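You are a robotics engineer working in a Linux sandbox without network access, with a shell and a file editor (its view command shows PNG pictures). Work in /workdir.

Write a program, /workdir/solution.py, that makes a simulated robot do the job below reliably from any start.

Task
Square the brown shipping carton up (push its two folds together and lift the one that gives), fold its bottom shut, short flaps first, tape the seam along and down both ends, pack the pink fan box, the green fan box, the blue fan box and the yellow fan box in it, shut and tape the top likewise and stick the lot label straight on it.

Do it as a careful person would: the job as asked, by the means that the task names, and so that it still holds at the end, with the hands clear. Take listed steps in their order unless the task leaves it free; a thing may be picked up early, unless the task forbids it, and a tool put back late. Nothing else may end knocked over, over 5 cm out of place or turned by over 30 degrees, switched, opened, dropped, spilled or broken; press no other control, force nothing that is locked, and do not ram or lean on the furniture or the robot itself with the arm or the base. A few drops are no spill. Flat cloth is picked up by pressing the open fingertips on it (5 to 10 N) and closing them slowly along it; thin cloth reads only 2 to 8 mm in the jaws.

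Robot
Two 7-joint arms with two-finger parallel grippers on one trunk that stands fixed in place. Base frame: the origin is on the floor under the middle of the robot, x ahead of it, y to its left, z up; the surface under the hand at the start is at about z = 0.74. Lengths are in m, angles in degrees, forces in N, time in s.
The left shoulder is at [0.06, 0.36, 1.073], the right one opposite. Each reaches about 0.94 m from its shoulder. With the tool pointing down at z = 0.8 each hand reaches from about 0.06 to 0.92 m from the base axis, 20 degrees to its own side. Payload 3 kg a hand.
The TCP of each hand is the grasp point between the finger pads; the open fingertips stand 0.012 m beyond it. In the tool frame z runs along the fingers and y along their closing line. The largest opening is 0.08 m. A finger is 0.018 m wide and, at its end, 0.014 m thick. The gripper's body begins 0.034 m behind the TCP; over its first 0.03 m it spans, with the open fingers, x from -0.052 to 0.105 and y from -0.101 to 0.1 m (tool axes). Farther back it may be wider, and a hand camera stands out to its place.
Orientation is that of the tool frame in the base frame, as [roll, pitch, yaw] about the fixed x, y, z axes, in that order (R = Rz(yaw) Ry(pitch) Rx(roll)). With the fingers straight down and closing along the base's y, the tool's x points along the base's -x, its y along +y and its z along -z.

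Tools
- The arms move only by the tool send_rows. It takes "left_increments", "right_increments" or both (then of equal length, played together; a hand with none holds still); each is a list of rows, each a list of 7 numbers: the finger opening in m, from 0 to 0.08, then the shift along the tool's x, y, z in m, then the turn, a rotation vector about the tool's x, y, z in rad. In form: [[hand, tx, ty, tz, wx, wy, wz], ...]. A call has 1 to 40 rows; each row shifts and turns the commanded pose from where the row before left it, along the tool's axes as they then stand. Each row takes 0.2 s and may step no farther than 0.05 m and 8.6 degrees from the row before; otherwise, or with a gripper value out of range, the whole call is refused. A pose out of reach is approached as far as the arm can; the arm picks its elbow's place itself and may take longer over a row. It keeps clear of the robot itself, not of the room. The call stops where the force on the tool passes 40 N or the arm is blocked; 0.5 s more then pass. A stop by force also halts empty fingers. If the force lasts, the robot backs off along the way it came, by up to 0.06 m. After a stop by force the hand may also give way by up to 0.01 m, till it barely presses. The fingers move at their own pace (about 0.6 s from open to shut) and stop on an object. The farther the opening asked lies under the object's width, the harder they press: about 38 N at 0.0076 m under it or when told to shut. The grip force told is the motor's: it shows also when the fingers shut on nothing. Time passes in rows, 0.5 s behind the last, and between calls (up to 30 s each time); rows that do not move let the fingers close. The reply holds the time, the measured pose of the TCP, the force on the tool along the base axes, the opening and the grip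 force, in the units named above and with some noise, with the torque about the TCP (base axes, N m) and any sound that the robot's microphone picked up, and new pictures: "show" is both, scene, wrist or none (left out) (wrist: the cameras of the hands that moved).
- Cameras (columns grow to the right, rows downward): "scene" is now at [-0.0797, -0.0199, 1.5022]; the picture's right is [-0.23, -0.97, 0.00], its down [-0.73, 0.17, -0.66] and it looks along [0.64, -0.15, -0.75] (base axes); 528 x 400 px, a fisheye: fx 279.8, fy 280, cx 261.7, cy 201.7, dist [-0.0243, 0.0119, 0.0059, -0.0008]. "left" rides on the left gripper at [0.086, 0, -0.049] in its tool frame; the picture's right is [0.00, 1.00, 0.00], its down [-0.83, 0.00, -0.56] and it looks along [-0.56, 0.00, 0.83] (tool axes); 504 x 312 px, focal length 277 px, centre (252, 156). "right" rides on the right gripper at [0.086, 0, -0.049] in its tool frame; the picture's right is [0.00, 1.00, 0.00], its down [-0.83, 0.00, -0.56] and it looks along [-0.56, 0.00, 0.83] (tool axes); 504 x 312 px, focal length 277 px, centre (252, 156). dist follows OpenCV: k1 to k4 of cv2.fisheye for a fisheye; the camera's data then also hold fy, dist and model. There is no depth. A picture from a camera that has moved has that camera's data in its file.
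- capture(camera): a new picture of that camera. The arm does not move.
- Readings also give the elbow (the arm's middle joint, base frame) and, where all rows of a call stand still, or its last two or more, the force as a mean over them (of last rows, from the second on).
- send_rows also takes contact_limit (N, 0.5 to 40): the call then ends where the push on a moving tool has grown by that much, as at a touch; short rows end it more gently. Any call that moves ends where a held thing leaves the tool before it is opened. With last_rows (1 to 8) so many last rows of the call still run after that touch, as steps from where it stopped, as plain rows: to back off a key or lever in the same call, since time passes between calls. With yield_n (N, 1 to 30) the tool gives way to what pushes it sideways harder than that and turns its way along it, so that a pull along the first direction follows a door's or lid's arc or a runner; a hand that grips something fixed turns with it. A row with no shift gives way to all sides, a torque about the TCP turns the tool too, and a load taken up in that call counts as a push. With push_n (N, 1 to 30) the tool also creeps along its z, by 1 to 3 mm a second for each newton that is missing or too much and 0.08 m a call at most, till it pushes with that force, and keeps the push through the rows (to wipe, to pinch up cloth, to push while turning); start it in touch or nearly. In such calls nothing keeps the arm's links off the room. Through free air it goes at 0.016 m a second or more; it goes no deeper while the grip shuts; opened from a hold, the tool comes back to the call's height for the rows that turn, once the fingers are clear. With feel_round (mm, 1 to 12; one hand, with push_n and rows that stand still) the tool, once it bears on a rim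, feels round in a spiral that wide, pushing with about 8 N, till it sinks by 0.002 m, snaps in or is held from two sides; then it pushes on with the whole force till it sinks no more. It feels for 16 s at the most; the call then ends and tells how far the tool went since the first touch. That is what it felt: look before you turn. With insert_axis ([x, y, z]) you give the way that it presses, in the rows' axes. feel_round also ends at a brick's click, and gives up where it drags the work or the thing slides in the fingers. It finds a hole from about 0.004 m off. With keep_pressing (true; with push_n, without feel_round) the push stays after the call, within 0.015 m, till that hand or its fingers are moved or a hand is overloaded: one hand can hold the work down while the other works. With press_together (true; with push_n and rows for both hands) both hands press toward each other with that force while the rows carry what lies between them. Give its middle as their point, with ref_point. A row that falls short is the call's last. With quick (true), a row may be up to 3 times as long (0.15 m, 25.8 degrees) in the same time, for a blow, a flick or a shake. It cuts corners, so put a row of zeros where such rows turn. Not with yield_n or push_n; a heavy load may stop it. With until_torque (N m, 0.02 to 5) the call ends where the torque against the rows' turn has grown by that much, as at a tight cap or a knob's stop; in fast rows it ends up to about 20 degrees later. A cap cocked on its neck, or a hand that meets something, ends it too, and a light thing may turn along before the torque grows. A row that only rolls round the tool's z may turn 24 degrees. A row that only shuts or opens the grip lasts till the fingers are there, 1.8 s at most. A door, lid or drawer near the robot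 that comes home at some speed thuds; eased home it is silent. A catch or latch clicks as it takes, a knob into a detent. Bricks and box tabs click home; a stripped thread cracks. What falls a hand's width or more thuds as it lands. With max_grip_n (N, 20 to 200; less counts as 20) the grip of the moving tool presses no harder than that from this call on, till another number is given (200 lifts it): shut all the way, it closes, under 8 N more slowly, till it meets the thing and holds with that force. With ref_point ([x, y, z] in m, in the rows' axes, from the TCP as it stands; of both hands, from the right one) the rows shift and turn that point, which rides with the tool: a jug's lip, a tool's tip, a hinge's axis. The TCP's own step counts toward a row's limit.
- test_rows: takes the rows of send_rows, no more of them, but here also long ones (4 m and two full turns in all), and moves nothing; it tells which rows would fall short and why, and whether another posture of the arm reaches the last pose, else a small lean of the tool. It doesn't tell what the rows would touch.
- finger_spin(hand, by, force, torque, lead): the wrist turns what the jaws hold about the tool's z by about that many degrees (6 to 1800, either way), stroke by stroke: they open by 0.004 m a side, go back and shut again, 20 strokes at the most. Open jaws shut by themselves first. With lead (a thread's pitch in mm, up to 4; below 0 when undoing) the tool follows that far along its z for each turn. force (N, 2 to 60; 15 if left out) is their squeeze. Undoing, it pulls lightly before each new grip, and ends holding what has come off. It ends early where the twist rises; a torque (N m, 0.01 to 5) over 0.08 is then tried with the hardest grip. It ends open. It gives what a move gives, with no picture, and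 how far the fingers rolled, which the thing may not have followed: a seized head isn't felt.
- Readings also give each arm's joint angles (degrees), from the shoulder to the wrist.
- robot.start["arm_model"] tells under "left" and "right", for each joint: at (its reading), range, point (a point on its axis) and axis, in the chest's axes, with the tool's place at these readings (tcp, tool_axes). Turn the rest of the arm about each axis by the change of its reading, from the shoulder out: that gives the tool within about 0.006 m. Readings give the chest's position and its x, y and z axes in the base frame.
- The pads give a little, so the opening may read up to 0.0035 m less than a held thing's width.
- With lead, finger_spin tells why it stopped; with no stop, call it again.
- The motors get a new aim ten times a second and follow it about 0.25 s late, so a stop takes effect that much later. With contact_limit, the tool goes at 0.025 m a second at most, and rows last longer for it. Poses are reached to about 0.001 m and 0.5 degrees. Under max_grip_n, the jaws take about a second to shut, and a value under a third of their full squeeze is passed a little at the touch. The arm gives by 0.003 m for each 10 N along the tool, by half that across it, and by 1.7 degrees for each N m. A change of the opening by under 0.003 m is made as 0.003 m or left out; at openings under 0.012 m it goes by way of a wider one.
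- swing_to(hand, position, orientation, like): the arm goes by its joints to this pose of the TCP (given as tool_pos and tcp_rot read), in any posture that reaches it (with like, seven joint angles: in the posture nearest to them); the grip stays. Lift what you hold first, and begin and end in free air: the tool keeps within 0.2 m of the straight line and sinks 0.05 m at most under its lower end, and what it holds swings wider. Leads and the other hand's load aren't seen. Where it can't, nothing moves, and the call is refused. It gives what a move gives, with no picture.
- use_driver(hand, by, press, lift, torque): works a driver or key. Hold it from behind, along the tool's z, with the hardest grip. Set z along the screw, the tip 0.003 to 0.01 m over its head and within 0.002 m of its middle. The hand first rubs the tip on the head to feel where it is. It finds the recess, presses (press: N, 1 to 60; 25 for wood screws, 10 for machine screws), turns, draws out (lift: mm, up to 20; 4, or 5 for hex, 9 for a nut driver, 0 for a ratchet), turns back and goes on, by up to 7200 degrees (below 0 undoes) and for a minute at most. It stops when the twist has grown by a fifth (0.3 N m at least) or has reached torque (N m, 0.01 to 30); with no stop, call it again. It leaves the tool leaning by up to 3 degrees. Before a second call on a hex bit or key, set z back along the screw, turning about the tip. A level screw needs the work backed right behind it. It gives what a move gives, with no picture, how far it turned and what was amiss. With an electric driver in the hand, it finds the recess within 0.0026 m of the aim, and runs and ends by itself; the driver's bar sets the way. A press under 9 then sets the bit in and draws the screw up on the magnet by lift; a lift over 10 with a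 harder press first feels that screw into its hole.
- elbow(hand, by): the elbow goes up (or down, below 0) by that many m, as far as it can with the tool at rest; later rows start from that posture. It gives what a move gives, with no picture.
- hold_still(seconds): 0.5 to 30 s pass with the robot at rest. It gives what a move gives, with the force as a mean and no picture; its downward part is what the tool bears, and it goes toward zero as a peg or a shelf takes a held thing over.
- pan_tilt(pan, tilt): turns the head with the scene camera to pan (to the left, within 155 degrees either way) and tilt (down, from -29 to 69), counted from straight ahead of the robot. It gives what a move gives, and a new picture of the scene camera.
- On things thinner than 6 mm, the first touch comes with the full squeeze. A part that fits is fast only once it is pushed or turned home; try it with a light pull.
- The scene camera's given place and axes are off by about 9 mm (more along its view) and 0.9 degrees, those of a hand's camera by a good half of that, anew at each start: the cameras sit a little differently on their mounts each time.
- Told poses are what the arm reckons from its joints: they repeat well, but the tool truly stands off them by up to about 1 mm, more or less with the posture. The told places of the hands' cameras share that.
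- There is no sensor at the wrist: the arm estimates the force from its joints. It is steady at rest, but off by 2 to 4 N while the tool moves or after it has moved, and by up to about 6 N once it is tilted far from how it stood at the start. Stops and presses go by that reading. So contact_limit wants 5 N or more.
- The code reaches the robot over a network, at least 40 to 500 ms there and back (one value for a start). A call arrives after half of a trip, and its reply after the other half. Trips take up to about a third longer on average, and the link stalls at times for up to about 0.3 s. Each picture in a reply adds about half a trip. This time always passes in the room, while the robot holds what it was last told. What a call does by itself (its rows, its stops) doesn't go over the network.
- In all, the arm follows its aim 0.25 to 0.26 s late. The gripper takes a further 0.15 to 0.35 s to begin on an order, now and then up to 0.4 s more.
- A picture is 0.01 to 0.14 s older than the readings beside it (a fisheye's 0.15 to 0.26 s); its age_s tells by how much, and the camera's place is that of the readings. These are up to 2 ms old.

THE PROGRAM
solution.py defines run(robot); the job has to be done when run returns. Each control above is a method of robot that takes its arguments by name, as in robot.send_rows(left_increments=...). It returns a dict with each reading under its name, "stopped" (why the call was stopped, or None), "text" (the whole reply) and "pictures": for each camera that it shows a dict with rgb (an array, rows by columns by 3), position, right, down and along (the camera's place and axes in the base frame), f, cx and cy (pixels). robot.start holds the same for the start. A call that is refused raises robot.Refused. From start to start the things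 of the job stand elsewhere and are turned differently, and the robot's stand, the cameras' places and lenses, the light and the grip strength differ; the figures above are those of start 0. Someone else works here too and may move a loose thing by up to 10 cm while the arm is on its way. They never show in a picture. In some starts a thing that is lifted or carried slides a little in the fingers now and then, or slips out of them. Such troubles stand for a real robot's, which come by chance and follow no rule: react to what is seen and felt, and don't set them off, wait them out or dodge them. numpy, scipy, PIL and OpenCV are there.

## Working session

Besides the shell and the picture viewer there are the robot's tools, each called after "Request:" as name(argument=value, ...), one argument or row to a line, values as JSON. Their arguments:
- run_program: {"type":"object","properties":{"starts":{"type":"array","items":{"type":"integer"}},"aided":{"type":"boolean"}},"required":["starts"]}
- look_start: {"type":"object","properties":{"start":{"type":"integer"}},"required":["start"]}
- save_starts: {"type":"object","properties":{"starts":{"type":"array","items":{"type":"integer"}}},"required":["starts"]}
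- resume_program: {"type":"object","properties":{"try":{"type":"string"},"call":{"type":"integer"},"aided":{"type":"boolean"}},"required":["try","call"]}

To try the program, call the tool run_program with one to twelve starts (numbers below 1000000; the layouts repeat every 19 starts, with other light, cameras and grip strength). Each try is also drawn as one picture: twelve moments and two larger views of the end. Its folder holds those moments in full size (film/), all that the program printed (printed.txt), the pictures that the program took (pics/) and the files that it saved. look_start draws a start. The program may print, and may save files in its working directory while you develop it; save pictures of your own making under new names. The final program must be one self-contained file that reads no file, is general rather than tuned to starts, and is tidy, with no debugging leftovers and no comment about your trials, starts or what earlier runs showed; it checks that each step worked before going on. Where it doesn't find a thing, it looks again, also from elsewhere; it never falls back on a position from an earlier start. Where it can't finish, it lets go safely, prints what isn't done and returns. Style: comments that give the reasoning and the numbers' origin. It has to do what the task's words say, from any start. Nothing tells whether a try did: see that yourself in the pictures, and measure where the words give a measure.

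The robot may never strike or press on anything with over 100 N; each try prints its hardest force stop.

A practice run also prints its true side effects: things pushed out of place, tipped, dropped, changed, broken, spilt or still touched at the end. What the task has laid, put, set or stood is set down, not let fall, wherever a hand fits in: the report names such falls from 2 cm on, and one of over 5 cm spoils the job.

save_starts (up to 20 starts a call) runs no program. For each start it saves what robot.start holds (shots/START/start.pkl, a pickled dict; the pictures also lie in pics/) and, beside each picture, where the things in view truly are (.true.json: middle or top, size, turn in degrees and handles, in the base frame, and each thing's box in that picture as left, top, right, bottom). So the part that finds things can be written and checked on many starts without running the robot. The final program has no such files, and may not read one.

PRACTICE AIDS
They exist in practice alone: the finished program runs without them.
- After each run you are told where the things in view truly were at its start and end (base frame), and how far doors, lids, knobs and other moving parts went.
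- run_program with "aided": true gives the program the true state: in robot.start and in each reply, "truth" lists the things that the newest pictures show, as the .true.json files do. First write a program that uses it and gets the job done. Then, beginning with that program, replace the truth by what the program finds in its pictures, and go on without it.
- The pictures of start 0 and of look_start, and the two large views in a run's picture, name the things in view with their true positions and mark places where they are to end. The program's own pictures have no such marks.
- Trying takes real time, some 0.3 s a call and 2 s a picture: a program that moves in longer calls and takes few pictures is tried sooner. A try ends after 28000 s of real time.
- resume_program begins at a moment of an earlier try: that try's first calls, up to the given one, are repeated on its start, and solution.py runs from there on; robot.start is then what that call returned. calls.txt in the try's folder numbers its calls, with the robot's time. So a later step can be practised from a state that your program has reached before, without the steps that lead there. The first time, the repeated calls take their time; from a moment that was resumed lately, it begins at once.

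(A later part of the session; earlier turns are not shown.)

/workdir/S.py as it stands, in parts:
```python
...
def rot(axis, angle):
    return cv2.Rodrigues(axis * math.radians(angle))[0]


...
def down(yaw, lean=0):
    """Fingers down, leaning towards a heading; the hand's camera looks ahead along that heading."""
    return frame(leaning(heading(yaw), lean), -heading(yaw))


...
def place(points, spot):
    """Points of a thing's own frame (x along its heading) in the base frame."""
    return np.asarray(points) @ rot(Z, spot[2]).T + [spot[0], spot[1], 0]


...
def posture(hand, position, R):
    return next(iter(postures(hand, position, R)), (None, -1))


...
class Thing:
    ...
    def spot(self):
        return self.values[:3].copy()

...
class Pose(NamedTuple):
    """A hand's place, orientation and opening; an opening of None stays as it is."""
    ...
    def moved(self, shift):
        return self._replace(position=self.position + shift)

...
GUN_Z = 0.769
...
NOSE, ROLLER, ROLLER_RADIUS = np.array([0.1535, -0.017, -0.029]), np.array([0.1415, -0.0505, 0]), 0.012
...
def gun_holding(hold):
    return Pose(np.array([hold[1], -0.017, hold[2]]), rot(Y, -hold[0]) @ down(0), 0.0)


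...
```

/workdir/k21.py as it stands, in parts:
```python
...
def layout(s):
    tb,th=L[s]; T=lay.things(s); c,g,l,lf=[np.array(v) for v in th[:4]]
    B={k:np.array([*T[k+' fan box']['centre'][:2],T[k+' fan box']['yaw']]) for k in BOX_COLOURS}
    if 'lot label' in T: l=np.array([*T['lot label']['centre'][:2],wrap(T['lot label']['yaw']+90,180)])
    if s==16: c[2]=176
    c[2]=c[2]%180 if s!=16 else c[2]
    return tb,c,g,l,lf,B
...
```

```bash
cd /workdir; cat > k46.py <<'E'
from k35 import *
def piv(spot,hold,pitch,k):
    turned, lean = rot(Z, spot[2]), max(0, pitch - 15) * k
    nose = place(NOSE + Z * GUN_Z, spot)
    return Pose(nose + turned @ rot(Y, pitch - lean) @ (gun_holding(hold).position - NOSE), down(spot[2], lean), 0.0)
G=[layout(s)[2] for s in range(19)]; print(np.array(G).min(0),np.array(G).max(0))
for k in (0.4,0.25,0.2,0.1):
    for dx in (0,0.05,0.1):
        print(k,dx,[int(posture('right',*piv(g+[dx,0,0],(87,-0.122,0),87,k).moved(Z*0.06)[:2])[1]) for g in G])
E
python k46.py
```

```text
[  0.5137  -0.7195 -17.4578] [ 0.7373 -0.4937 29.5995]
0.4 0 [36, 39, 45, 48, 37, 55, 53, 60, 60, 43, 60, 52, 58, 44, 58, 57, 32, 65, 55]
0.4 0.05 [16, 48, 30, 57, 46, 41, 39, 63, 49, 52, 63, 62, 61, 53, 65, 44, 40, 56, 40]
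0.4 0.1 [-1, 57, 4, 66, 56, 23, 19, 51, 34, 62, 52, 60, 48, 63, 52, 27, 48, 42, 22]
0.25 0 [-1, 54, 20, 59, 53, 30, 30, 55, 36, 59, 56, 66, 48, 60, 57, 38, 45, 46, 32]
0.25 0.05 [-1, 64, -1, 63, 63, 1, 0, 43, 16, 63, 44, 55, 33, 63, 43, 17, 55, 29, 5]
0.25 0.1 [-1, 57, -1, 50, 58, -1, -1, 25, -1, 50, 28, 40, 11, 50, 24, -1, 65, 0, -1]
0.2 0 [-1, 60, 4, 64, 59, 17, 17, 48, 25, 66, 49, 61, 38, 66, 49, 29, 51, 37, 20]
0.2 0.05 [-1, 62, -1, 57, 63, -1, -1, 33, -1, 55, 35, 47, 19, 55, 32, -1, 61, 15, -1]
0.2 0.1 [-1, 49, -1, 43, 50, -1, -1, 10, -1, 41, 14, 30, -1, 41, 6, -1, 61, -1, -1]
0.1 0 [-1, 59, -1, 57, 60, -1, -1, 29, -1, 52, 32, 46, 7, 52, 29, -1, 63, 8, -1]
0.1 0.05 [-1, 46, -1, 43, 46, -1, -1, 2, -1, 37, 8, 29, -1, 37, -1, -1, 58, -1, -1]
0.1 0.1 [-1, 29, -1, 25, 29, -1, -1, -1, -1, 14, -1, -1, -1, 16, -1, -1, 45, -1, -1]
```

```bash
cd /workdir && ls && wc -l src/*.py && cat dev.py ex.py ed.py mk.sh lq.sh
```

```text
L.py
S.py
aik.py
col.py
dbg.py
dev.py
e1.py
e10.py
e11.py
e12.py
e13.py
e14.py
e15.py
e16.py
e17.py
e18.py
e19.py
e2.py
e20.py
e21.py
e22.py
e23.py
e24.py
e25.py
e26.py
e2_turn.py
e3.py
e4.py
e5.py
e6.py
e7.py
e8.py
e9.py
ed.py
edge.py
ex.py
k1.py
k10.py
k11.py
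k12.py
k13.py
k14.py
k15.py
k16.py
k17.py
k18.py
k19.py
k2.py
k20.py
k21.py
k22.py
k23.py
k24.py
k25.py
k26.py
k27.py
k28.py
k29.py
k3.py
k30.py
k31.py
k32.py
k33.py
k34.py
k35.py
k36.py
k37.py
k38.py
k39.py
k4.py
k40.py
k41.py
k42.py
k43.py
k44.py
k45.py
k46.py
k5.py
k6.py
k7.py
k8.py
k9.py
kin.py
last.sh
lay.py
lay0.pkl
lg.sh
lib0.py
lib1.py
lib2.py
lib3.py
lib4.py
lib5.py
lq.sh
mk.sh
mont.py
off.py
p1.py
p2.py
p3.py
pics
runs
shots
solution.py
src
start0
tile.py
v
viz.py
works.pkl
x1.py
x2.py
x3.py
x4.py
x5.py
   190 src/a_base.py
   220 src/b_vision.py
   147 src/c_rig.py
   193 src/d_things.py
   258 src/e_poses.py
   251 src/f_plan.py
   729 src/g_job.py
  1988 total
#!/usr/bin/env python
"""dev.py [until] [run_dir step]: builds solution.py with the development wrapper"""
import sys,subprocess,pickle,base64,re
subprocess.run('./mk.sh',cwd='/workdir')
a=sys.argv[1:]; until=int(a[0]) if a else 99; res=None
if len(a)>1:
    clock,st=pickle.load(open(f'/workdir/runs/{a[1]}/state{a[2]}.pkl','rb')); res=base64.b64encode(pickle.dumps(st)).decode()
    L=[l.split() for l in open(f'/workdir/runs/{a[1]}/calls.txt') if l[0].isdigit()]
    print('call',min(L,key=lambda l:abs(float(l[1])-clock)),clock)
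open('/workdir/solution.py','w').write(open('/workdir/S.py').read()+open('/workdir/dbg.py').read()+f'\nRESUME={res!r}\nUNTIL={until}\n')
#!/usr/bin/env python
"""ex.py file [run_dir step]: solution.py = S + dbg + an experiment (defines exp(job))"""
import sys,subprocess
subprocess.run(['./dev.py','99',*sys.argv[2:]],cwd='/workdir')
s=open('/workdir/solution.py').read()
s=s.replace("    for i, (name, step) in enumerate(steps):\n        if i < first","    LOG('STEP 0'); return exp(job)\n    for i, (name, step) in enumerate(steps):\n        if i < first")
open('/workdir/solution.py','w').write(s+'\n'+open(sys.argv[1]).read())
def sub(p,*pairs):
    p='/workdir/src/'+p+'.py'; s=open(p).read()
    for a,b in zip(pairs[::2],pairs[1::2]):
        assert s.count(a)>=1,(p,a); s=s.replace(a,b)
    open(p,'w').write(s)
def cut(p,a,b,new):
    p='/workdir/src/'+p+'.py'; s=open(p).read(); i=s.index(a); j=s.index(b,i) if b else len(s)
    open(p,'w').write(s[:i]+new+s[j:])
#!/bin/bash
cd /workdir; cat src/[a-z]_*.py > S.py
#!/bin/bash
# lq.sh run step [width]: the log without joints and box fits
./lg.sh $1 $2 400 | sed 's/ J\[[^]]*\]//g; s/ | true/ |/; s/^ //; s/ (the readings.*//' | grep -v "^FIT \(pink\|green\|blue\|yellow\) \['p..._s'\]" | grep -v '^\(File\|~\|\^\|raise\|try\|self\.\|hold =\)' | sed -E 's/ [a-z_]+>/ /; s/\b(bbf|btf|fbf|ftf|lbf|ltf|rbf|rtf|rw|bw)=-?0\.[0-9] //g' | cut -c1-${3:-200}
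```

```bash
cd /workdir && cat src/g_job.py
```

```text
# ---------------------------------------------------------------- the job

OPEN, FOLDED, SHUT = (0, 0, 0, 0), (88, 50, 88, 50), (90, 90, 90, 90)
# For each box in turn: the end it goes to, where it is set down, and where its inner side is then pushed to.
PLACES = ((-1, 0.027, 0.07), (1, 0.027, 0.07), (-1, 0.027, 0.024), (1, 0.022, None))
# Each hand sees its half of the table from three sides: the point looked at, and the headings.
VIEWS = {"left": ((0.54, 0.08, TABLE), (-170, -80, 30)), "right": ((0.54, -0.35, TABLE), (170, 80, -30))}


def apart(spot, other):
    """How far two spots differ; a turn counts as the way of a point 0.1 out."""
    return np.linalg.norm((spot - other)[:2]) + 0.1 * abs(math.radians(wrap(spot[2] - other[2])))


def aligned(spot, like):
    """The spot of a thing that looks the same from both ends, with the heading nearer to that of another."""
    return np.append(spot[:2], like[2] + wrap(spot[2] - like[2], 180))


def within_reach(hand, pose):
    """A pose in free air, drawn towards the shoulder till the arm reaches it at ease."""
    inward = heading(bearing(SHOULDER[hand] - pose.position))
    poses = [pose.moved(inward * distance) for distance in np.arange(0, 0.25, 0.02)]
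    return next((near for near in poses if posture(hand, near.position, near.R)[1] >= MARGIN), pose)


def both(make, *keys):
    """The two hands' paths through the poses `make(side, *key)`."""
    return {hand: [make(side, *key) for key in keys] for hand, side in SIDE.items()}


def found(thing, share=0.5):
    """A rightly placed shape finds edges under 0.7 to 1 of its outline, a wrong one under far less."""
    return thing.match > share and thing.evidence >= 12


class Job:
    def __init__(self, robot):
        self.rig = Rig(robot)
        self.table = self.carton = self.gun = self.label = self.leaflet = self.work = None  # spots
        self.boxes = {}  # the spots of the fan boxes that are still on the table
        self.stance, self.skew, self.flaps = None, 0, OPEN  # the flat carton has no stance
        self.pictures = []  # those of the latest look
        self.gun_home, self.gun_out, self.hold = None, False, NOMINAL_HOLD  # it is out from being lifted till it is back home
        self.put_back = None  # how to get rid of what a hand holds, should trouble come

    # ------------------------------------------------------------ getting about

    def rise(self, *hands, to=CLEAR_Z):
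        low = {hand: within_reach(hand, self.rig.aim[hand].raised(to)) for hand in hands if self.rig.aim[hand].position[2] < to - 0.005}
        if low:
            self.rig.move(**low)

    def fly(self, over=CLEAR_Z, wrist=None, **paths):
        """Up to a height, through free air and down to the start of each hand's path, and along it.

        `wrist` is a wish for the angle of the last joint.
        """
        self.rise(*paths, to=over)
        for hand, path in paths.items():
            pose = path if isinstance(path, Pose) else path[0]
            options = postures(hand, pose.position, pose.R)
            if not options:
                raise Trouble(f"the {hand} arm cannot reach {pose.position.round(2)}")
            joints, _ = options[0] if wrist is None else min(options, key=lambda option: abs(option[0][6] - wrist))
            self.rig.swing(hand, within_reach(hand, pose.raised(max(over, pose.position[2]))), joints)
        self.rig.move(**paths)

    def park(self, *hands):
        away = {hand: PARK[hand] for hand in hands if np.linalg.norm(self.rig.aim[hand].position - PARK[hand].position) > 0.005}
        if away:
            self.fly(**away)

    def let_go(self):
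        """After trouble the hands draw back along their fingers, put back what they hold and go to their parking places."""
        rig = self.rig
        for hand in HANDS:
            with contextlib.suppress(Trouble):
                pose = rig.aim[hand] = rig.pose(hand).opened(rig.aim[hand].opening)
                if pose.position[2] < CLEAR_Z - 0.005:
                    rig.move(**{hand: pose.moved(Z * 0.01 - pose.R[:, 2] * 0.03)}, step=0.01, loose=True)
        if self.put_back:
            with contextlib.suppress(Dropped):
                self.put_back()
            self.put_back = None
        for hand in HANDS:
            with contextlib.suppress(Trouble):
                self.park(hand)

    # ------------------------------------------------------------ looking

    def outlooks(self):
        """Pictures of the table from one place after another, for as long as they are asked for."""
        self.park(*HANDS)
        yield self.rig.picture("scene")
        for hand, (target, yaws) in VIEWS.items():
            for yaw in yaws:
                self.fly(**{hand: gaze(np.array(target), yaw, 0.48)})
                yield self.rig.picture(hand)
            self.park(hand)

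    def locate(self, what, finder, pictures=()):
        """Searches the whole table for a thing, in the given pictures and then in new ones."""
        for picture in itertools.chain(pictures, self.outlooks()):
            with contextlib.suppress(Trouble):
                thing = finder(picture, self.table)
                fit([thing], [picture])
                if found(thing):
                    self.park(*HANDS)
                    return thing
        raise Trouble(f"{what} was not found")

    def locate_box(self, colour, pictures=()):
        return self.locate(f"the {colour} fan box", partial(find_box, colour), pictures)

    def refit(self, thing, *cameras, steps=(0.02, 0.02, 10), variants=((),)):
        """Fits a thing to new pictures. Someone may have moved it by 0.1 m, so the search starts all round."""
        self.pictures = [self.rig.picture(name) for name in cameras]
        shifts = (0, -0.04, 0.04, -0.08, 0.08)
        guesses = [(*shifted(thing.spot, along, left), *more) for along in shifts for left in shifts for more in variants]
        search(thing, self.pictures, guesses, steps)
        fit([thing], self.pictures)
        return found(thing)

    def survey(self):
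        """Finds everything, and learns how the cameras sit on their mounts from seeing it all from many sides."""
        self.rig.call("pan_tilt", pan=-12, tilt=48)
        pictures = list(self.outlooks())
        self.table = find_table(pictures[0])
        carton = self.locate("the flat carton", find_flat_carton, pictures)
        gun, label = self.locate("the tape gun", find_gun, pictures), self.locate("the label", find_label, pictures)
        boxes = [self.locate_box(colour, pictures) for colour in BOX_COLOURS]
        if crease_side(carton.spot, pictures[:1]) < 0:
            carton.values[2] += 180
        fit([carton, gun, label, *boxes], pictures, (0.03, 0.02, 0.008, 0.004), list(self.rig.cameras.values()))
        self.table = find_table(pictures[0])
        leaflet = find_leaflet(pictures[0], self.table)
        fit([leaflet], pictures[:1])
        self.carton, self.gun, self.label, self.leaflet = carton.spot, gun.spot, label.spot, leaflet.spot
        self.carton[2] = 85 + wrap(self.carton[2] - 85)
        self.boxes, self.gun_home = {box.colour: box.spot for box in boxes}, self.gun

    def carton_shape(self):
        if self.stance is None:
            return lying("card", FLAT_CARTON, self.carton)
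        return made_up(self.stance, self.carton, self.flaps, self.skew)

    def measure(self):
        """Looks at the carton with the head and from beyond both ends, and takes its spot, skew and flaps from that."""
        flat = self.stance is None
        for turn in (0, -30, 30):
            carton = self.carton_shape()
            seen_as = (*self.carton[:2], (85 if flat else self.carton[2]) + turn)
            self.fly(**{hand: within_reach(hand, watching(side, seen_as, 0.8 if flat else 0.87)) for hand, side in SIDE.items()})
            steps = (0.02, 0.02, 10) if flat else (0.02, 0.02, 10, 0 if self.stance.shut else 8, 20, 20, 20, 20)
            skews = [(skew,) for skew in (0, 25, 50, 70, 85)] if self.stance == TUBE else [()]  # it may have sunk back
            if self.refit(carton, "scene", *HANDS, steps=steps, variants=skews):
                break
        else:
            if not flat:
                raise Trouble("the carton does not stand as it should")
            carton = self.locate("the flat carton", find_flat_carton)
        self.carton = aligned(carton.spot, self.carton)
        if not flat:
            self.skew, self.flaps = carton.values[3], np.minimum(carton.values[4:], 90)

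    def confirm(self):
        """A last look before the hands touch the carton."""
        carton = self.carton_shape()
        carton.spread[3:] = 1
        if not (self.refit(carton, "scene") or self.refit(carton, "scene", *HANDS)) or apart(carton.spot, self.carton) > 0.02:
            raise Trouble("the carton is not where it was")

    # ------------------------------------------------------------ making room

    def fixed_blocks(self):
        """What has to stay where it is."""
        return feeder_blocks(self.label) + leaflet_blocks(self.leaflet) + gun_blocks(self.gun)

    def blocks_around(self, colour):
        """All that lies on the table but one box."""
        others = [box_block(spot) for other, spot in self.boxes.items() if other != colour]
        return self.fixed_blocks() + others + [carton_block(self.carton, self.stance)]

    def pick_box(self, colour, choose):
        """Grips a fan box as `choose(spot)` says, looking at it from above and again just before the fingers go round it."""
        rig = self.rig
        for _ in range(6):
            grip = choose(self.boxes[colour])
            self.fly(left=on_box(self.boxes[colour], grip).raised(0.9))
            for z in (0.9, 0.815):
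                spot = self.boxes[colour]
                rig.move(left=[on_box(spot, grip).raised(rig.aim["left"].position[2]), on_box(spot, grip).raised(z)])
                box = lying(colour, FAN_BOX, spot)
                seen = self.refit(box, "left")
                self.boxes[colour] = aligned((box if seen else self.locate_box(colour)).spot, spot)
                if not seen or apart(self.boxes[colour], spot) > 0.012:
                    break
            else:
                pose = on_box(self.boxes[colour], grip)
                with contextlib.suppress(Touched):
                    rig.move(left=[pose.raised(0.81), pose], step=0.005, contact_limit=10)
                    if 0.033 < rig.grip("left", 0, 20) < 0.049:  # the box is 0.045 wide, or 0.038 on its side
                        return grip
                    rig.grip("left", pose.opening)
        raise Trouble(f"the {colour} fan box could not be picked up")

    def carry_box(self, pose):
        """Lifts the box to the pose's height and takes it there, turning the way that the wrist's last joint allows."""
        rig = self.rig
        start = rig.aim["left"].raised(max(pose.position[2], 0.87))
        rig.move(left=[rig.aim["left"].raised(min(0.87, start.position[2])), within_reach("left", start)], step=0.02)
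        joints, _ = posture("left", pose.position, pose.R)
        if joints is None:
            raise Trouble(f"the left arm cannot reach {pose.position.round(2)}")
        change = joints - rig.joints("left")
        middle = between(rig.aim["left"], pose, 0.5)._replace(R=rot(Z, (change[6] - change[0] - change[2]) / 2) @ start.R)
        rig.move(left=[middle.opened(0), pose.opened(0)], step=0.03)
        if rig.opening("left") < 0.03:
            raise Dropped("the box has slipped out")

    def set_box_down(self, spot, grip):
        pose = on_box(spot, grip)
        self.carry_box(pose.raised(0.87))
        self.rig.move(left=pose.opened(0).raised(0.83))
        with contextlib.suppress(Touched):  # a box that has slid in the fingers meets the table sooner
            self.rig.move(left=pose.opened(0), step=0.005, contact_limit=8)
        self.rig.grip("left", pose.opening)
        self.rise("left")

    def slide_box(self, colour):
        """Draws a box out of a tight place with a fingertip on its top."""
        pose, shift = plan_slide(self.boxes[colour], self.table, self.blocks_around(colour))
        self.fly(left=[pose.raised(0.9), pose.moved(Z * 0.02)])
        self.rig.move(left=[pose, pose.moved(shift), pose.moved(shift + Z * 0.02)], step=0.005)

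    def move_box(self, colour, taken):
        """Works towards a box lying clear of the spheres `taken`, where it is easy to pick up for packing."""
        blocks, goals = self.blocks_around(colour), []

        def choose(spot):
            grip = plan_grip(spot, OTHER_GRIPS, blocks)
            goals.append(plan_box_place(spot, grip, taken, self.table, blocks))
            return grip

        try:
            grip = self.pick_box(colour, choose)
            self.set_box_down(goals[-1], grip)
        except NoRoom:
            self.slide_box(colour)
        except Dropped:
            print(f"The {colour} fan box slipped out of the fingers.")

    def locate_boxes(self):
        self.park(*HANDS)
        scene = self.rig.picture("scene")
        self.boxes = {colour: self.locate_box(colour, [scene]).spot for colour in self.boxes}

    def clear_away(self, *uses):
        """Moves the boxes that are in the way of some uses of space, beginning with the outermost."""
        taken = np.concatenate([filled(use)[0] for use in uses])
        for _ in range(9):
            self.locate_boxes()
            in_the_way = [colour for colour, spot in self.boxes.items() if gap(taken, [box_block(spot)]) < ROOM]
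            if not in_the_way:
                return
            self.move_box(max(in_the_way, key=lambda colour: self.boxes[colour][1]), taken)
        raise Trouble("the fan boxes could not be cleared away")

    def drag(self, goal, top):
        """Slides the carton to a spot, with both hands pressing on it down to a height."""
        def hands(*shares, z=top):
            return {hand: [dragging(hand, drag_points(self.carton, goal, share)[hand] + Z * z) for share in shares] for hand in HANDS}

        self.fly(**hands(0, z=top + 0.025))
        self.confirm()
        self.rig.move(**hands(0), step=0.004)
        self.rig.move(**hands(*np.linspace(0, 1, 2 + int(abs(goal[2] - self.carton[2]) / 5))[1:]), step=0.008)
        self.rig.move(**hands(1, z=top + 0.025), step=0.01)
        self.carton = goal
        self.measure()

    def make_room(self):
        """Chooses where to work, clears that of boxes and brings the flat carton to where it can be squared up."""
        blocks = self.fixed_blocks()
        self.work = plan_work(self.table, self.label, blocks)
        for _ in range(5):
            goal = plan_squaring(self.carton, self.work, self.table, blocks)
            way = [goal] if apart(goal, self.carton) < 0.008 else plan_drag(self.carton, goal, self.table, blocks)
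            swept = [flat_rims(a + (b - a) * share) for a, b in zip(way, way[1:]) for share in np.linspace(0.2, 1, 5)]
            self.clear_away(*swept, *squaring_uses(goal, self.work), *work_uses(self.work))
< truncated lines 294-460 >
...ned(0.05).raised(0.92))
        for z in (0.92, 0.815):
            spot = self.gun
            pose = pivoting(spot, NOMINAL_HOLD, 0).opened(0.05)
            rig.move(right=[pose.raised(rig.aim["right"].position[2]), pose.raised(z)])
            gun = lying("gun", GUN + Z * GUN_Z, spot)
            seen = self.refit(gun, "right", "scene")
            self.gun = (gun if seen else self.locate("the tape gun", find_gun)).spot
            if not seen or apart(self.gun, spot) > 0.012:
                return False
        return True

    def pick_gun(self):
        """Grips the handle loosely, lets the gun swing nose down in the jaws, and then grips it hard."""
        rig = self.rig
        self.park("right")
        for _ in range(5):
            if not self.sight_gun():
                continue
            if not self.gun_out and apart(self.gun, self.gun_home) > 0.025:  # someone has given it a new place
                self.gun_home = self.gun
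            pose = pivoting(self.gun, NOMINAL_HOLD, 0).opened(0.05)
            with contextlib.suppress(Touched, Dropped):
                rig.move(right=[pose.raised(0.81), pose], step=0.005, contact_limit=10)
                if 0.016 < rig.grip("right", 0, 20) < 0.028:  # the handle is 0.022 wide
                    self.gun_out = True
                    rig.move(right=[pivoting(self.gun, NOMINAL_HOLD, pitch) for pitch in np.linspace(0, NOMINAL_HOLD[0], 16)[1:]], step=0.012)
                    if rig.grip("right", 0) > 0.016:
                        self.hold, self.put_back = NOMINAL_HOLD, self.withdraw_gun
                        return
            rig.grip("right", 0.05)
        raise Trouble("the tape gun could not be picked up")

    def measure_hold(self):
        """The gun may have slid in the jaws, so the left camera sees how it sits."""
        rig = self.rig
        rig.move(right=gun_approach(self.carton, self.stance, self.hold)[0], step=0.025)
        self.fly(left=watching(1, self.carton))
        before = dict(rig.aim)
        rig.move(**SHOWING, step=0.03)
        gun, pictures = carried("gun", GUN, rig.pose("right"), gun_holding, self.hold, (6, 0.006, 0.004)), [rig.picture("left")]
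        rig.move(**before, step=0.03)
        search(gun, pictures, [(self.hold[0] + turn, *self.hold[1:]) for turn in range(-20, 21, 5)], (3, 0.006, 0))
        fit([gun], pictures, (0.008, 0.005, 0.003))
        if not found(gun, 0.3):  # the tape and the roller are left out of its shape, and hide part of it from here
            raise Trouble("the tape gun does not sit in the hand as it should")
        self.hold = gun.values

    def return_gun(self):
        """Stands the gun on its nose at its place and lets it swing down flat in the loose jaws."""
        rig, hold = self.rig, self.hold
        upright = pivoting(self.gun_home, hold, hold[0])
        rig.move(right=[upright.moved(Z * 0.1), upright.moved(Z * 0.02)], step=0.03)
        rig.move(right=upright.moved(Z * 0.002), step=0.004)
        rig.grip("right", 0, 20)
        rig.move(right=[pivoting(self.gun_home, hold, pitch) for pitch in np.linspace(hold[0], 0, 16)[1:]], step=0.012, loose=True)
        rig.grip("right", 0.05)
        self.gun, self.gun_out, self.put_back = self.gun_home, False, None
        self.rise("right")

    def withdraw_gun(self):
        """From anywhere: the left hand gets out of the way, and the gun, which hangs 0.27 under its hand, goes home high up."""
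        if self.rig.opening("right") > 0.016:
            if self.rig.aim["left"].position[2] < 1.05:
                with contextlib.suppress(Trouble):
                    self.release_carton()
            self.fly(right=within_reach("right", pivoting(self.gun_home, self.hold, self.hold[0]).raised(1.3)), over=1.3)
            self.return_gun()

    def hold_carton(self, along):
        """The left hand swings in, since rows would wind its shoulder up to a limit. It takes the flaps wide and then turns.

        With its last joint near -175 the wrist bulges away from the gun.
        """
        holder = partial(holding, self.carton, self.stance, along=along)
        self.fly(left=holder(0.075, yaw=50), over=TABLE, wrist=-175)
        self.rig.move(left=[holder(-0.008, yaw=50), holder(-0.014)], step=0.005, turn=3)

    def release_carton(self):
        self.rig.move(left=[self.rig.aim["left"].moved(Z * 0.035), standing_by(self.carton, self.stance)], step=0.02)

    def tape_from_left(self, down_the_right):
        """Up the left end and along the seam, and maybe down the right end; the left hand holds the flaps and the carton."""
        rig, held = self.rig, (self.carton, self.stance, self.hold)
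        gun = partial(rolling, *held)
        rig.move(right=gun_approach(*held), step=0.03)
        self.hold_carton(-0.075)
        rig.move(right=up_the_end(*held), step=0.004)
        self.release_carton()
        # The gun lies back on the way, so that the roller can get round the second corner.
        way = np.linspace((0.085, STEEP), (-0.114, LEVEL if down_the_right else -55), 10)[1:]
        rig.move(right=[gun(along, ROLLER_RADIUS, pitch, 90, 5.8) for along, pitch in way], step=0.008)
        if down_the_right:
            self.hold_carton(0.02)
            rig.move(right=[gun(*key, LEVEL) for key in ((-0.13, 0.004), (-0.145, 0.002), (-0.142, -0.008))], step=0.003)
            rig.move(right=[gun(-AT_WALL, -depth, LEVEL, 180, 14) for depth in (0.008, 0.008, LEG, LEG)], step=0.003)
            rig.move(right=gun(-0.2, -0.03, LEVEL), step=0.008)  # the tape tears on the blade
            rig.move(right=gun(-0.24, 0.05, -30), step=0.02)
            self.release_carton()
        else:
            rig.move(right=gun(-0.17, 0.08, -55), step=0.008)

    def tape_from_right(self):
        """A second strip, up the right end and lapped over the first."""
        rig, turning = self.rig, gun_turning(self.carton, self.stance, self.hold)
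        turned = (shifted(self.carton, 0, 0, 180), self.stance, self.hold)
        rig.move(right=[*turning, rolling(*turned, 0.18, 0, STEEP)], step=0.02)
        self.hold_carton(0.06)
        rig.move(right=up_the_end(*turned), step=0.004)
        self.release_carton()
        rig.move(right=rolling(*turned, 0.085, 0.1, STEEP), step=0.008)
        rig.move(right=turning[::-1], step=0.02)

    def bare_parts(self):
        return bare_parts(self.carton, LEVELS[self.stance][2], self.pictures)

    def tape(self):
        """One strip does it if the grip is firm. Begun again, it tapes only from the end that still needs it."""
        rig, bare = self.rig, self.bare_parts()
        if not bare and not self.gun_out:
            return
        self.pick_gun()
        firm = rig.readings["right_finger_force"] >= FIRM
        rig.move(right=rig.aim["right"].moved(Z * 0.06), step=0.015)
        self.measure_hold()
        self.fly(left=standing_by(self.carton, self.stance), wrist=-175)
        if bare - {"right end"}:
            self.tape_from_left(firm and "right end" in bare)
            self.flaps = SHUT
        if bare == {"right end"} or ("right end" in bare and not firm):
            self.tape_from_right()
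        self.measure_hold()
        self.return_gun()
        self.measure()
        if bare := self.bare_parts():
            raise Trouble("tape is missing on the " + " and the ".join(sorted(bare)))

    # ------------------------------------------------------------ packing

    def packed(self):
        """The colours that the left hand sees inside the carton, from above it."""
        self.fly(left=inside(self.carton, 1.02, 0, opening=0.08))
        picture = self.rig.picture("left")
        floor = grid(self.carton, np.arange(-0.115, 0.116, 0.005), np.arange(-0.08, 0.081, 0.005), 0.785)
        # A box's top covers 230 of these points; print and shadows take up to half of them.
        return [colour for colour in BOX_COLOURS if picture.sample(picture.mask(colour) * picture.clear, floor).sum() > 40]

    def pack(self, colour):
        """The first two boxes go to the ends, the others between them."""
        if colour not in self.boxes:
            return
        for _ in range(6):
            self.locate_boxes()
            try:
                grip = self.pick_box(colour, lambda spot: plan_grip(spot, PACKING_GRIPS, self.blocks_around(colour)))
                self.lay_in(colour, grip, *PLACES[-len(self.boxes)])
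            except NoRoom:
                self.move_box(colour, rims(self.carton_shape().quads()))
                continue
            except Dropped:
                print(f"The {colour} fan box slipped out of the fingers.")
            if colour in self.packed():
                del self.boxes[colour]
                return self.measure()
        raise Trouble(f"the {colour} fan box could not be packed")

    def lay_in(self, colour, grip, side, along, pushed_to):
        rig = self.rig

        def at(z, along, roll=0, opening=0.0, across=0.027):
            return inside(self.carton, z, side * along, across, side * roll, opening)

        self.carry_box(at(0.99, 0.014, 13))
        box = carried(colour, FAN_BOX, rig.pose("left"), box_holding, (grip[1], grip[3], 0), (0.01, 0.005, 8))
        fit([box], [rig.picture("left")])
        # Box and hand share the 0.17 between the long walls only if it is held 0.009 to 0.045 beyond its middle.
        if found(box) and not (0.011 < box.values[0] < 0.043 and abs(box.values[2]) < 12):
            return self.set_box_down(self.boxes[colour], grip)
        # The hand's body is nearly as long as the carton, so it gets off the middle only by leaning.
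        rig.move(left=at(0.84, 0.014, 13), step=0.012)
        with contextlib.suppress(Touched):
            rig.move(left=[at(0.825, along, 13), at(0.783, along, 13)], step=0.005, contact_limit=10)
        rig.grip("left", 0.058)
        rig.move(left=[at(0.815, along - 0.005, 13, 0.058), at(0.83, 0, 0, 0.058)], step=0.008)
        if pushed_to:  # the fingers go down shut beside the box and push it by opening
            opening = min(0.08, 2 * pushed_to)
            shift = pushed_to - 0.002 - opening / 2
            rig.grip("left", 0)
            with contextlib.suppress(Touched):
                rig.move(left=[at(0.82, -0.012), at(0.777, -0.012, across=0.024)], step=0.005, contact_limit=10)
                rig.move(left=[at(0.777, shift * share - 0.012, 0, opening * share, 0.024) for share in (*np.linspace(0.1, 1, 10), 1, 1)], loose=True)
            rig.move(left=at(0.8, shift - 0.018, 0, opening - 0.01), step=0.01, loose=True)
        rig.move(left=at(1.0, 0, 0, None), step=0.03)

    # ------------------------------------------------------------ the label

    def peel_label(self):
        rig = self.rig
        for _ in range(3):
            self.fly(left=gaze(np.append(self.label[:2], LABEL_Z), self.label[2], 0.34, 15))
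            label = lying("white", LABEL, self.label)
            seen = self.refit(label, "left", "scene")
            self.label = aligned((label if seen else self.locate("the label", find_label)).spot, self.label)
            if seen:
                break
        goal = plan_labelling(self.carton, self.label, self.table, self.fixed_blocks())
        if goal is not self.carton:
            self.drag(goal, LEVELS[UPRIGHT][2] - 0.003)
        self.park("right")
        self.fly(left=[peeling(self.label, -0.035, 0.04).moved(Z * 0.12), peeling(self.label, -0.035, 0.04).moved(Z * 0.03)])
        rig.move(left=[peeling(self.label, pulled, 0.04) for pulled in (-0.035, 0)], step=0.005, contact_limit=10)
        rig.grip("left", 0)
        rig.move(left=[peeling(self.label, pulled) for pulled in (0.02, 0.06, 0.115)], step=0.004)
        rig.move(left=rig.aim["left"].moved(Z * 0.06 - heading(self.label[2]) * 0.03), step=0.01)

    def stick_label(self):
        """The left hand lays the hanging end on and pays the label out; the right one dabs it down."""
        self.peel_label()
        rig, lay, dab = self.rig, partial(laying, self.carton), partial(dabbing, self.carton)
        self.fly(left=lay(0, 0.181), right=dab(-0.1, 0.1))
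        rig.move(left=lay(0, 0.096), step=0.02)
        # The fingertips stay 0.099, the label's free length, from where its end has come down.
        way = (-0.0105, 0.0874), (-0.001, 0.076), (0.007, 0.0655), (0.0145, 0.055), (0.021, 0.045), (0.026, 0.032), (0.031, 0.028)
        rig.move(left=[lay(*key) for key in way], step=0.004)
        rig.move(right=[dab(-0.08, 0.04), dab(-0.052, 0.012)], step=0.02)
        rig.move(right=[dab(-0.052, -0.003), dab(-0.052, 0.005), dab(-0.03, 0.005), dab(-0.03, -0.003)], step=0.003)
        rig.grip("left", 0.014)
        rig.move(left=[lay(0.055, 0.028, 0.014), lay(0.09, 0.03, 0.014)], step=0.003)
        rig.move(left=lay(0.2, 0.15, 0.014))
        for along in (-0.01, 0.01, 0.03, 0.045):
            rig.move(right=[rig.aim["right"].moved(Z * 0.015), dab(along, 0.012), dab(along, -0.003)], step=0.005)
        self.measure()
        label = lying("white", LABEL + Z * (LEVELS[UPRIGHT][2] - LABEL_Z), shifted(self.carton, 0, -LABEL_ACROSS))
        fit([label], self.pictures)
        if not found(label) or abs(label.spot[2] - self.carton[2]) > 5:
            raise Trouble("the label does not lie straight on the carton")

    def attempt(self, step):
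        """Does a step; after trouble the hands let go, the carton is looked at anew and the step is begun again."""
        for tries_left in (3, 2, 1, 0):
            try:
                if tries_left < 3 and self.carton is not None:
                    self.measure()
                return step()
            except Trouble as trouble:
                self.let_go()
                if not tries_left:
                    raise
                print(f"Trying again because {trouble}.")

    def steps(self):
        return [("look at the table", self.survey), ("square the carton up", self.square_up),
                ("stand it bottom up", partial(self.turn, TURNS[0])), ("fold the short bottom flaps", self.fold_short_flaps),
                ("fold the long bottom flaps", self.fold_long_flaps), ("tape the bottom", self.tape),
                ("lay it on its side", partial(self.turn, TURNS[1])), ("stand it upright", partial(self.turn, TURNS[2])),
                *[(f"pack the {colour} fan box", partial(self.pack, colour)) for colour in BOX_COLOURS],
                ("fold the short top flaps", self.fold_short_top_flaps), ("fold the long top flaps", self.fold_long_top_flaps),
                ("tape the top", self.tape), ("stick the label on", self.stick_label),
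                ("clear the hands", partial(self.park, *HANDS))]


def run(robot):
    job = Job(robot)
    steps = job.steps()
    for i, (_, step) in enumerate(steps):
        try:
            job.attempt(step)
        except Trouble as trouble:
            print(f"Stopped because {trouble}. Not done: " + "; ".join(name for name, _ in steps[i:]) + ".")
            return
```

```bash
cd /workdir && sed -n 290,465p src/g_job.py
```

```text
            goal = plan_squaring(self.carton, self.work, self.table, blocks)
            way = [goal] if apart(goal, self.carton) < 0.008 else plan_drag(self.carton, goal, self.table, blocks)
            swept = [flat_rims(a + (b - a) * share) for a, b in zip(way, way[1:]) for share in np.linspace(0.2, 1, 5)]
            self.clear_away(*swept, *squaring_uses(goal, self.work), *work_uses(self.work))
            if len(way) == 1:
                return
            self.drag(way[1], 0.7455)  # 0.003 to 0.007 into the card, which the arms' give makes 9 to 19 N
        raise Trouble("the flat carton could not be brought to a free place")

    # ------------------------------------------------------------ squaring and turning

    def square_up(self):
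        """The creases spring back by some 45 degrees, so the walls are bent to 135, or farther if that was too little."""
        if self.stance is None:
            self.make_room()
        bend = 135
        for _ in range(4):
            if self.stance and self.skew < 5:
                return
            self.raise_fold(bend)
            if self.skew < 20:
                bend = min(155, bend + self.skew)
        raise Trouble("the carton does not stay square")

    def raise_fold(self, bend):
        """Pushes the two folds together and lifts the right one, which gives; a leaning tube is taken up where it stands."""
        rig, start, flat = self.rig, 0, self.carton
        if self.stance:
            start = 90 - self.skew
            flat = shifted(self.carton, END_WALL / 2 * cosd(start) - lower_wall(start))

        def folds(*keys):
            return both(raising, *[(flat, *key) for key in keys])

        self.fly(**folds((start, -0.014, 0.1), (start, -0.012, 0.025)))
        self.confirm()
        rig.move(**folds((start, -0.008)), step=0.005)
        self.carton, self.stance, self.skew = shifted(flat, lower_wall(RAISED)), TUBE, 0
        # 0.009 of squeeze from each side is about 23 N, enough to start the buckling; less holds the fold later.
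        rig.move(**folds((start, np.interp(start, (10, 25, 76), (0.009, 0.004, 0)))), step=0.002)
        way = ((4, 0.009), (10, 0.009), (15, 0.006), (25, 0.004), (40, 0.003), (50, 0.002), (60, 0.002), (RAISED, 0.002),
               (76, 0), (82, 0), (90, 0), (102, 0))
        rig.move(**folds(*[key for key in way if key[0] > start]), step=0.004)
        rig.move(left=[raising(1, flat, 102, -out, up) for out, up in ((0.02, 0.01), (0.05, 0.1), (0.13, 0.25))], step=0.02)
        rig.move(right=[leaning_over(flat, a) for a in np.linspace(102, bend, 6)], step=0.005)
        rig.wait(6)
        rig.move(right=[leaning_over(flat, a, 0.1775) for a in np.linspace(bend, 90, 6)] + [leaning_over(flat, 80, 0.2145)], step=0.006)
        self.measure()

    def turn(self, turn):
        """Takes the carton between the hands by its end walls and turns its near side up."""
        if self.stance == turn.after:
            return
        rig, start, goal = self.rig, self.carton, landing(turn, self.work)
        self.clear_away(*turn_uses(turn, start, goal, turn.tilt), *work_uses(self.work))
        first, last = turn_grips(turn, start, goal)

        def high(point, z=TURN_Z):
            return np.append(point[:2], z)

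        self.fly(**both(at_end, (high(first, CLEAR_Z), start[2], -90, 0.19), (high(first), start[2], -90, 0.15), (first, start[2], -90, 0.14)))
        self.confirm()
        rig.move(**both(at_end, (first, start[2], -90, 0.131)), step=0.005)
        free = rig.force("left") - rig.force("right")
        # Each hand is sent 0.006 into its wall, which the arms' give makes about 13 N.
        rig.move(**both(at_end, (first, start[2], -90, 0.1175)), step=0.003)
        if (rig.force("left") - rig.force("right") - free) @ heading(start[2]) / 2 < 6:
            raise Trouble("the hands did not feel the carton between them")
        rig.move(**both(at_end, (first + Z * 0.02, start[2], -90, 0.1175)), step=0.01)
        turning = [(high(first + (last - first) * share), start[2] + (goal[2] - start[2]) * share, 90 * share - 90, 0.1175)
                   for share in np.linspace(0, 1, 19)]
        rig.move(**both(at_end, *turning, (last + Z * 0.035, goal[2], 0, 0.1175)), step=0.02)
        rig.move(**both(at_end, *[(last + Z * 0.035 * (1 - share), goal[2], 0, 0.1175, 6 + (turn.tilt - 6) * min(1, share * 1.15))
                                  for share in np.linspace(0, 1, 13)[1:]]), step=0.003)
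        rig.move(**both(at_end, (last, goal[2], 0, 0.13, turn.tilt)), step=0.004)
        self.carton, self.stance, self.flaps = goal, turn.after, OPEN
        rig.move(**both(at_end, (last, goal[2], 0, 0.145, turn.tilt), (high(last, 1.0), goal[2], 0, 0.16, turn.tilt),
                        (high(last, CLEAR_Z), goal[2], 0, 0.2, 30)))
        self.measure()

    # ------------------------------------------------------------ flaps

    def fold_short_flaps(self):
        """A flap springs back by about 49 degrees, so each is held at 136, deep in the empty carton."""
        def keys(*pairs):
            return both(on_short_flap, *[(self.carton, *pair) for pair in pairs])

        self.fly(**keys((-0.02, 0.17), (-0.015, 0.1)))
        self.confirm()
        self.rig.move(**keys((-0.015, 0.07), (0, 0.07), (0.025, 0.063), (0.045, 0.048), (0.057, 0.025), (0.06, 0.002)), step=0.008)
        deep = (0.06, -0.03), (0.05, -0.033), (0.042, -0.036), (0.036, -0.038)
        self.rig.move(**keys(*deep), step=0.004)
        self.rig.wait(12)
        self.rig.move(**keys(*deep[-2::-1], (0.06, 0.01)), step=0.006)
        self.rig.move(**keys((0.06, 0.06), (0.03, 0.15)))
        self.flaps = (85, 0, 85, 0)
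        self.measure()
        if min(self.flaps[::2]) < 60:
            raise Trouble("a short flap has not stayed down")

    def long_flap_path(self, side, *keys):
        return [on_long_flap(side, self.carton, self.stance, *key) for key in keys]

    def fly_over_long_flaps(self, angles):
        """Each hand comes from its own end to above its long flap, which stands at an angle."""
        poses = {hand: on_long_flap(SIDE[hand], self.carton, self.stance, angle, off=0.02) for hand, angle in zip(HANDS, angles)}
        self.fly(**{hand: pose.moved(Z * 0.16 + heading(self.carton[2]) * 0.12 * SIDE[hand]) for hand, pose in poses.items()})
        return {hand: [pose.moved(Z * 0.1), pose] for hand, pose in poses.items()}

    def release_long_flaps(self):
        """After a while under the fingers the flaps stay at about 50 degrees, low enough for one hand to press both."""
        self.rig.wait(10)
        _, e, f = axes(self.carton)
        self.rig.move(**{hand: [self.rig.aim[hand].moved(Z * 0.1 - f * 0.03 * side + e * out * side) for out in (0, 0.12)]
                         for hand, side in SIDE.items()}, step=0.015)
        self.flaps = FOLDED
        self.measure()
        if min(self.flaps[::2]) < 60 or min(self.flaps[1::2]) < 40:
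            raise Trouble("the flaps have not stayed folded")

    def fold_long_flaps(self):
        for hand, descent in self.fly_over_long_flaps((0, 0)).items():
            self.rig.move(**{hand: descent})
        keys = [(angle,) for angle in range(0, 61, 10)] + [(angle, 0.047) for angle in (66, 75, 84)]
        self.rig.move(**{hand: self.long_flap_path(side, *keys) for hand, side in SIDE.items()}, step=0.008)
        self.release_long_flaps()

    def fold_short_top_flaps(self):
        """The boxes leave no room to overbend the short flaps. So one finger of each hand holds its short flap down
        while the other draws the far long flap over both; that flap then keeps them down.
        """
        rig = self.rig

        def corners(*keys):
            return both(at_corner, *[(self.carton, *key) for key in keys])

        self.fly(**corners((-0.08, 0.2, 0.023, -25), (-0.03, 0.1, 0.023, -25), (-0.015, 0.05, 0.023, -25)))
        self.confirm()
        short = (0, 0.05), (0.02, 0.045), (0.024, 0.03), (0.024, 0.01), (0.024, -0.008)
        rig.move(**corners(*[(*pair, 0.023, -25) for pair in short]), step=0.005)
        rig.move(**corners(*[(0.024, -0.008, 0.023, -25 - 18 * min(1, 2 * share), 0.08 - 0.06 * share)
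                             for share in np.linspace(0, 1, 16)[1:]]), loose=True)
        # The far finger, 0.034 from the near one's back, now stays put on its flap while the near one slips out.
        height, across = 0.034 * sind(43) - 0.008, 0.034 * cosd(43) + 0.023
        rig.move(**corners(*[(0.024, height, across, -43 + 36 * min(1, 1.6 * share), 0.02 + 0.044 * share, True)
                             for share in np.linspace(0, 1, 13)[1:]]), loose=True)
        rig.move(**corners((0.024, 0.004, across - 0.003, -7, 0.064, True)), step=0.003, loose=True)
        rig.wait(6)
        away = (0.024, 0.03, 0.055), (0, 0.08, 0.06), (-0.05, 0.15, 0.05), (-0.08, 0.22, 0.05)
        rig.move(**corners(*[(*key, -7, 0.064, True) for key in away]), step=0.01, loose=True)
        self.flaps = (88, 0, 88, 49)
        self.measure()
        if min(self.flaps[::2]) < 60 or self.flaps[3] < 35:
            raise Trouble("the short flaps have not stayed down")

    def fold_long_top_flaps(self):
        """The right hand presses the far flap home and so holds the carton against the push on the near one."""
        rig, descents = self.rig, self.fly_over_long_flaps((0, 30))
        rig.move(right=descents["right"])
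        rig.move(right=self.long_flap_path(-1, (35,), (50,), (60,), (66, 0.05), (75, 0.05), (85, 0.05), (90, 0.05, -0.006)), step=0.008)
        rig.move(left=descents["left"])
        keys = [(angle,) for angle in range(0, 61, 10)] + [(angle, 0.047) for angle in (66, 75, 86)]
        rig.move(left=self.long_flap_path(1, *keys), step=0.008)
        self.release_long_flaps()

    # ------------------------------------------------------------ tape

    def sight_gun(self):
        """Brings the open fingers over the gun's handle, looking on the way down, and tells if the gun has stayed put."""
        rig = self.rig
        self.fly(right=pivoting(self.gun, NOMINAL_HOLD, 0).opened(0.05).raised(0.92))
        for z in (0.92, 0.815):
            spot = self.gun
            pose = pivoting(spot, NOMINAL_HOLD, 0).opened(0.05)
            rig.move(right=[pose.raised(rig.aim["right"].position[2]), pose.raised(z)])
            gun = lying("gun", GUN + Z * GUN_Z, spot)
```

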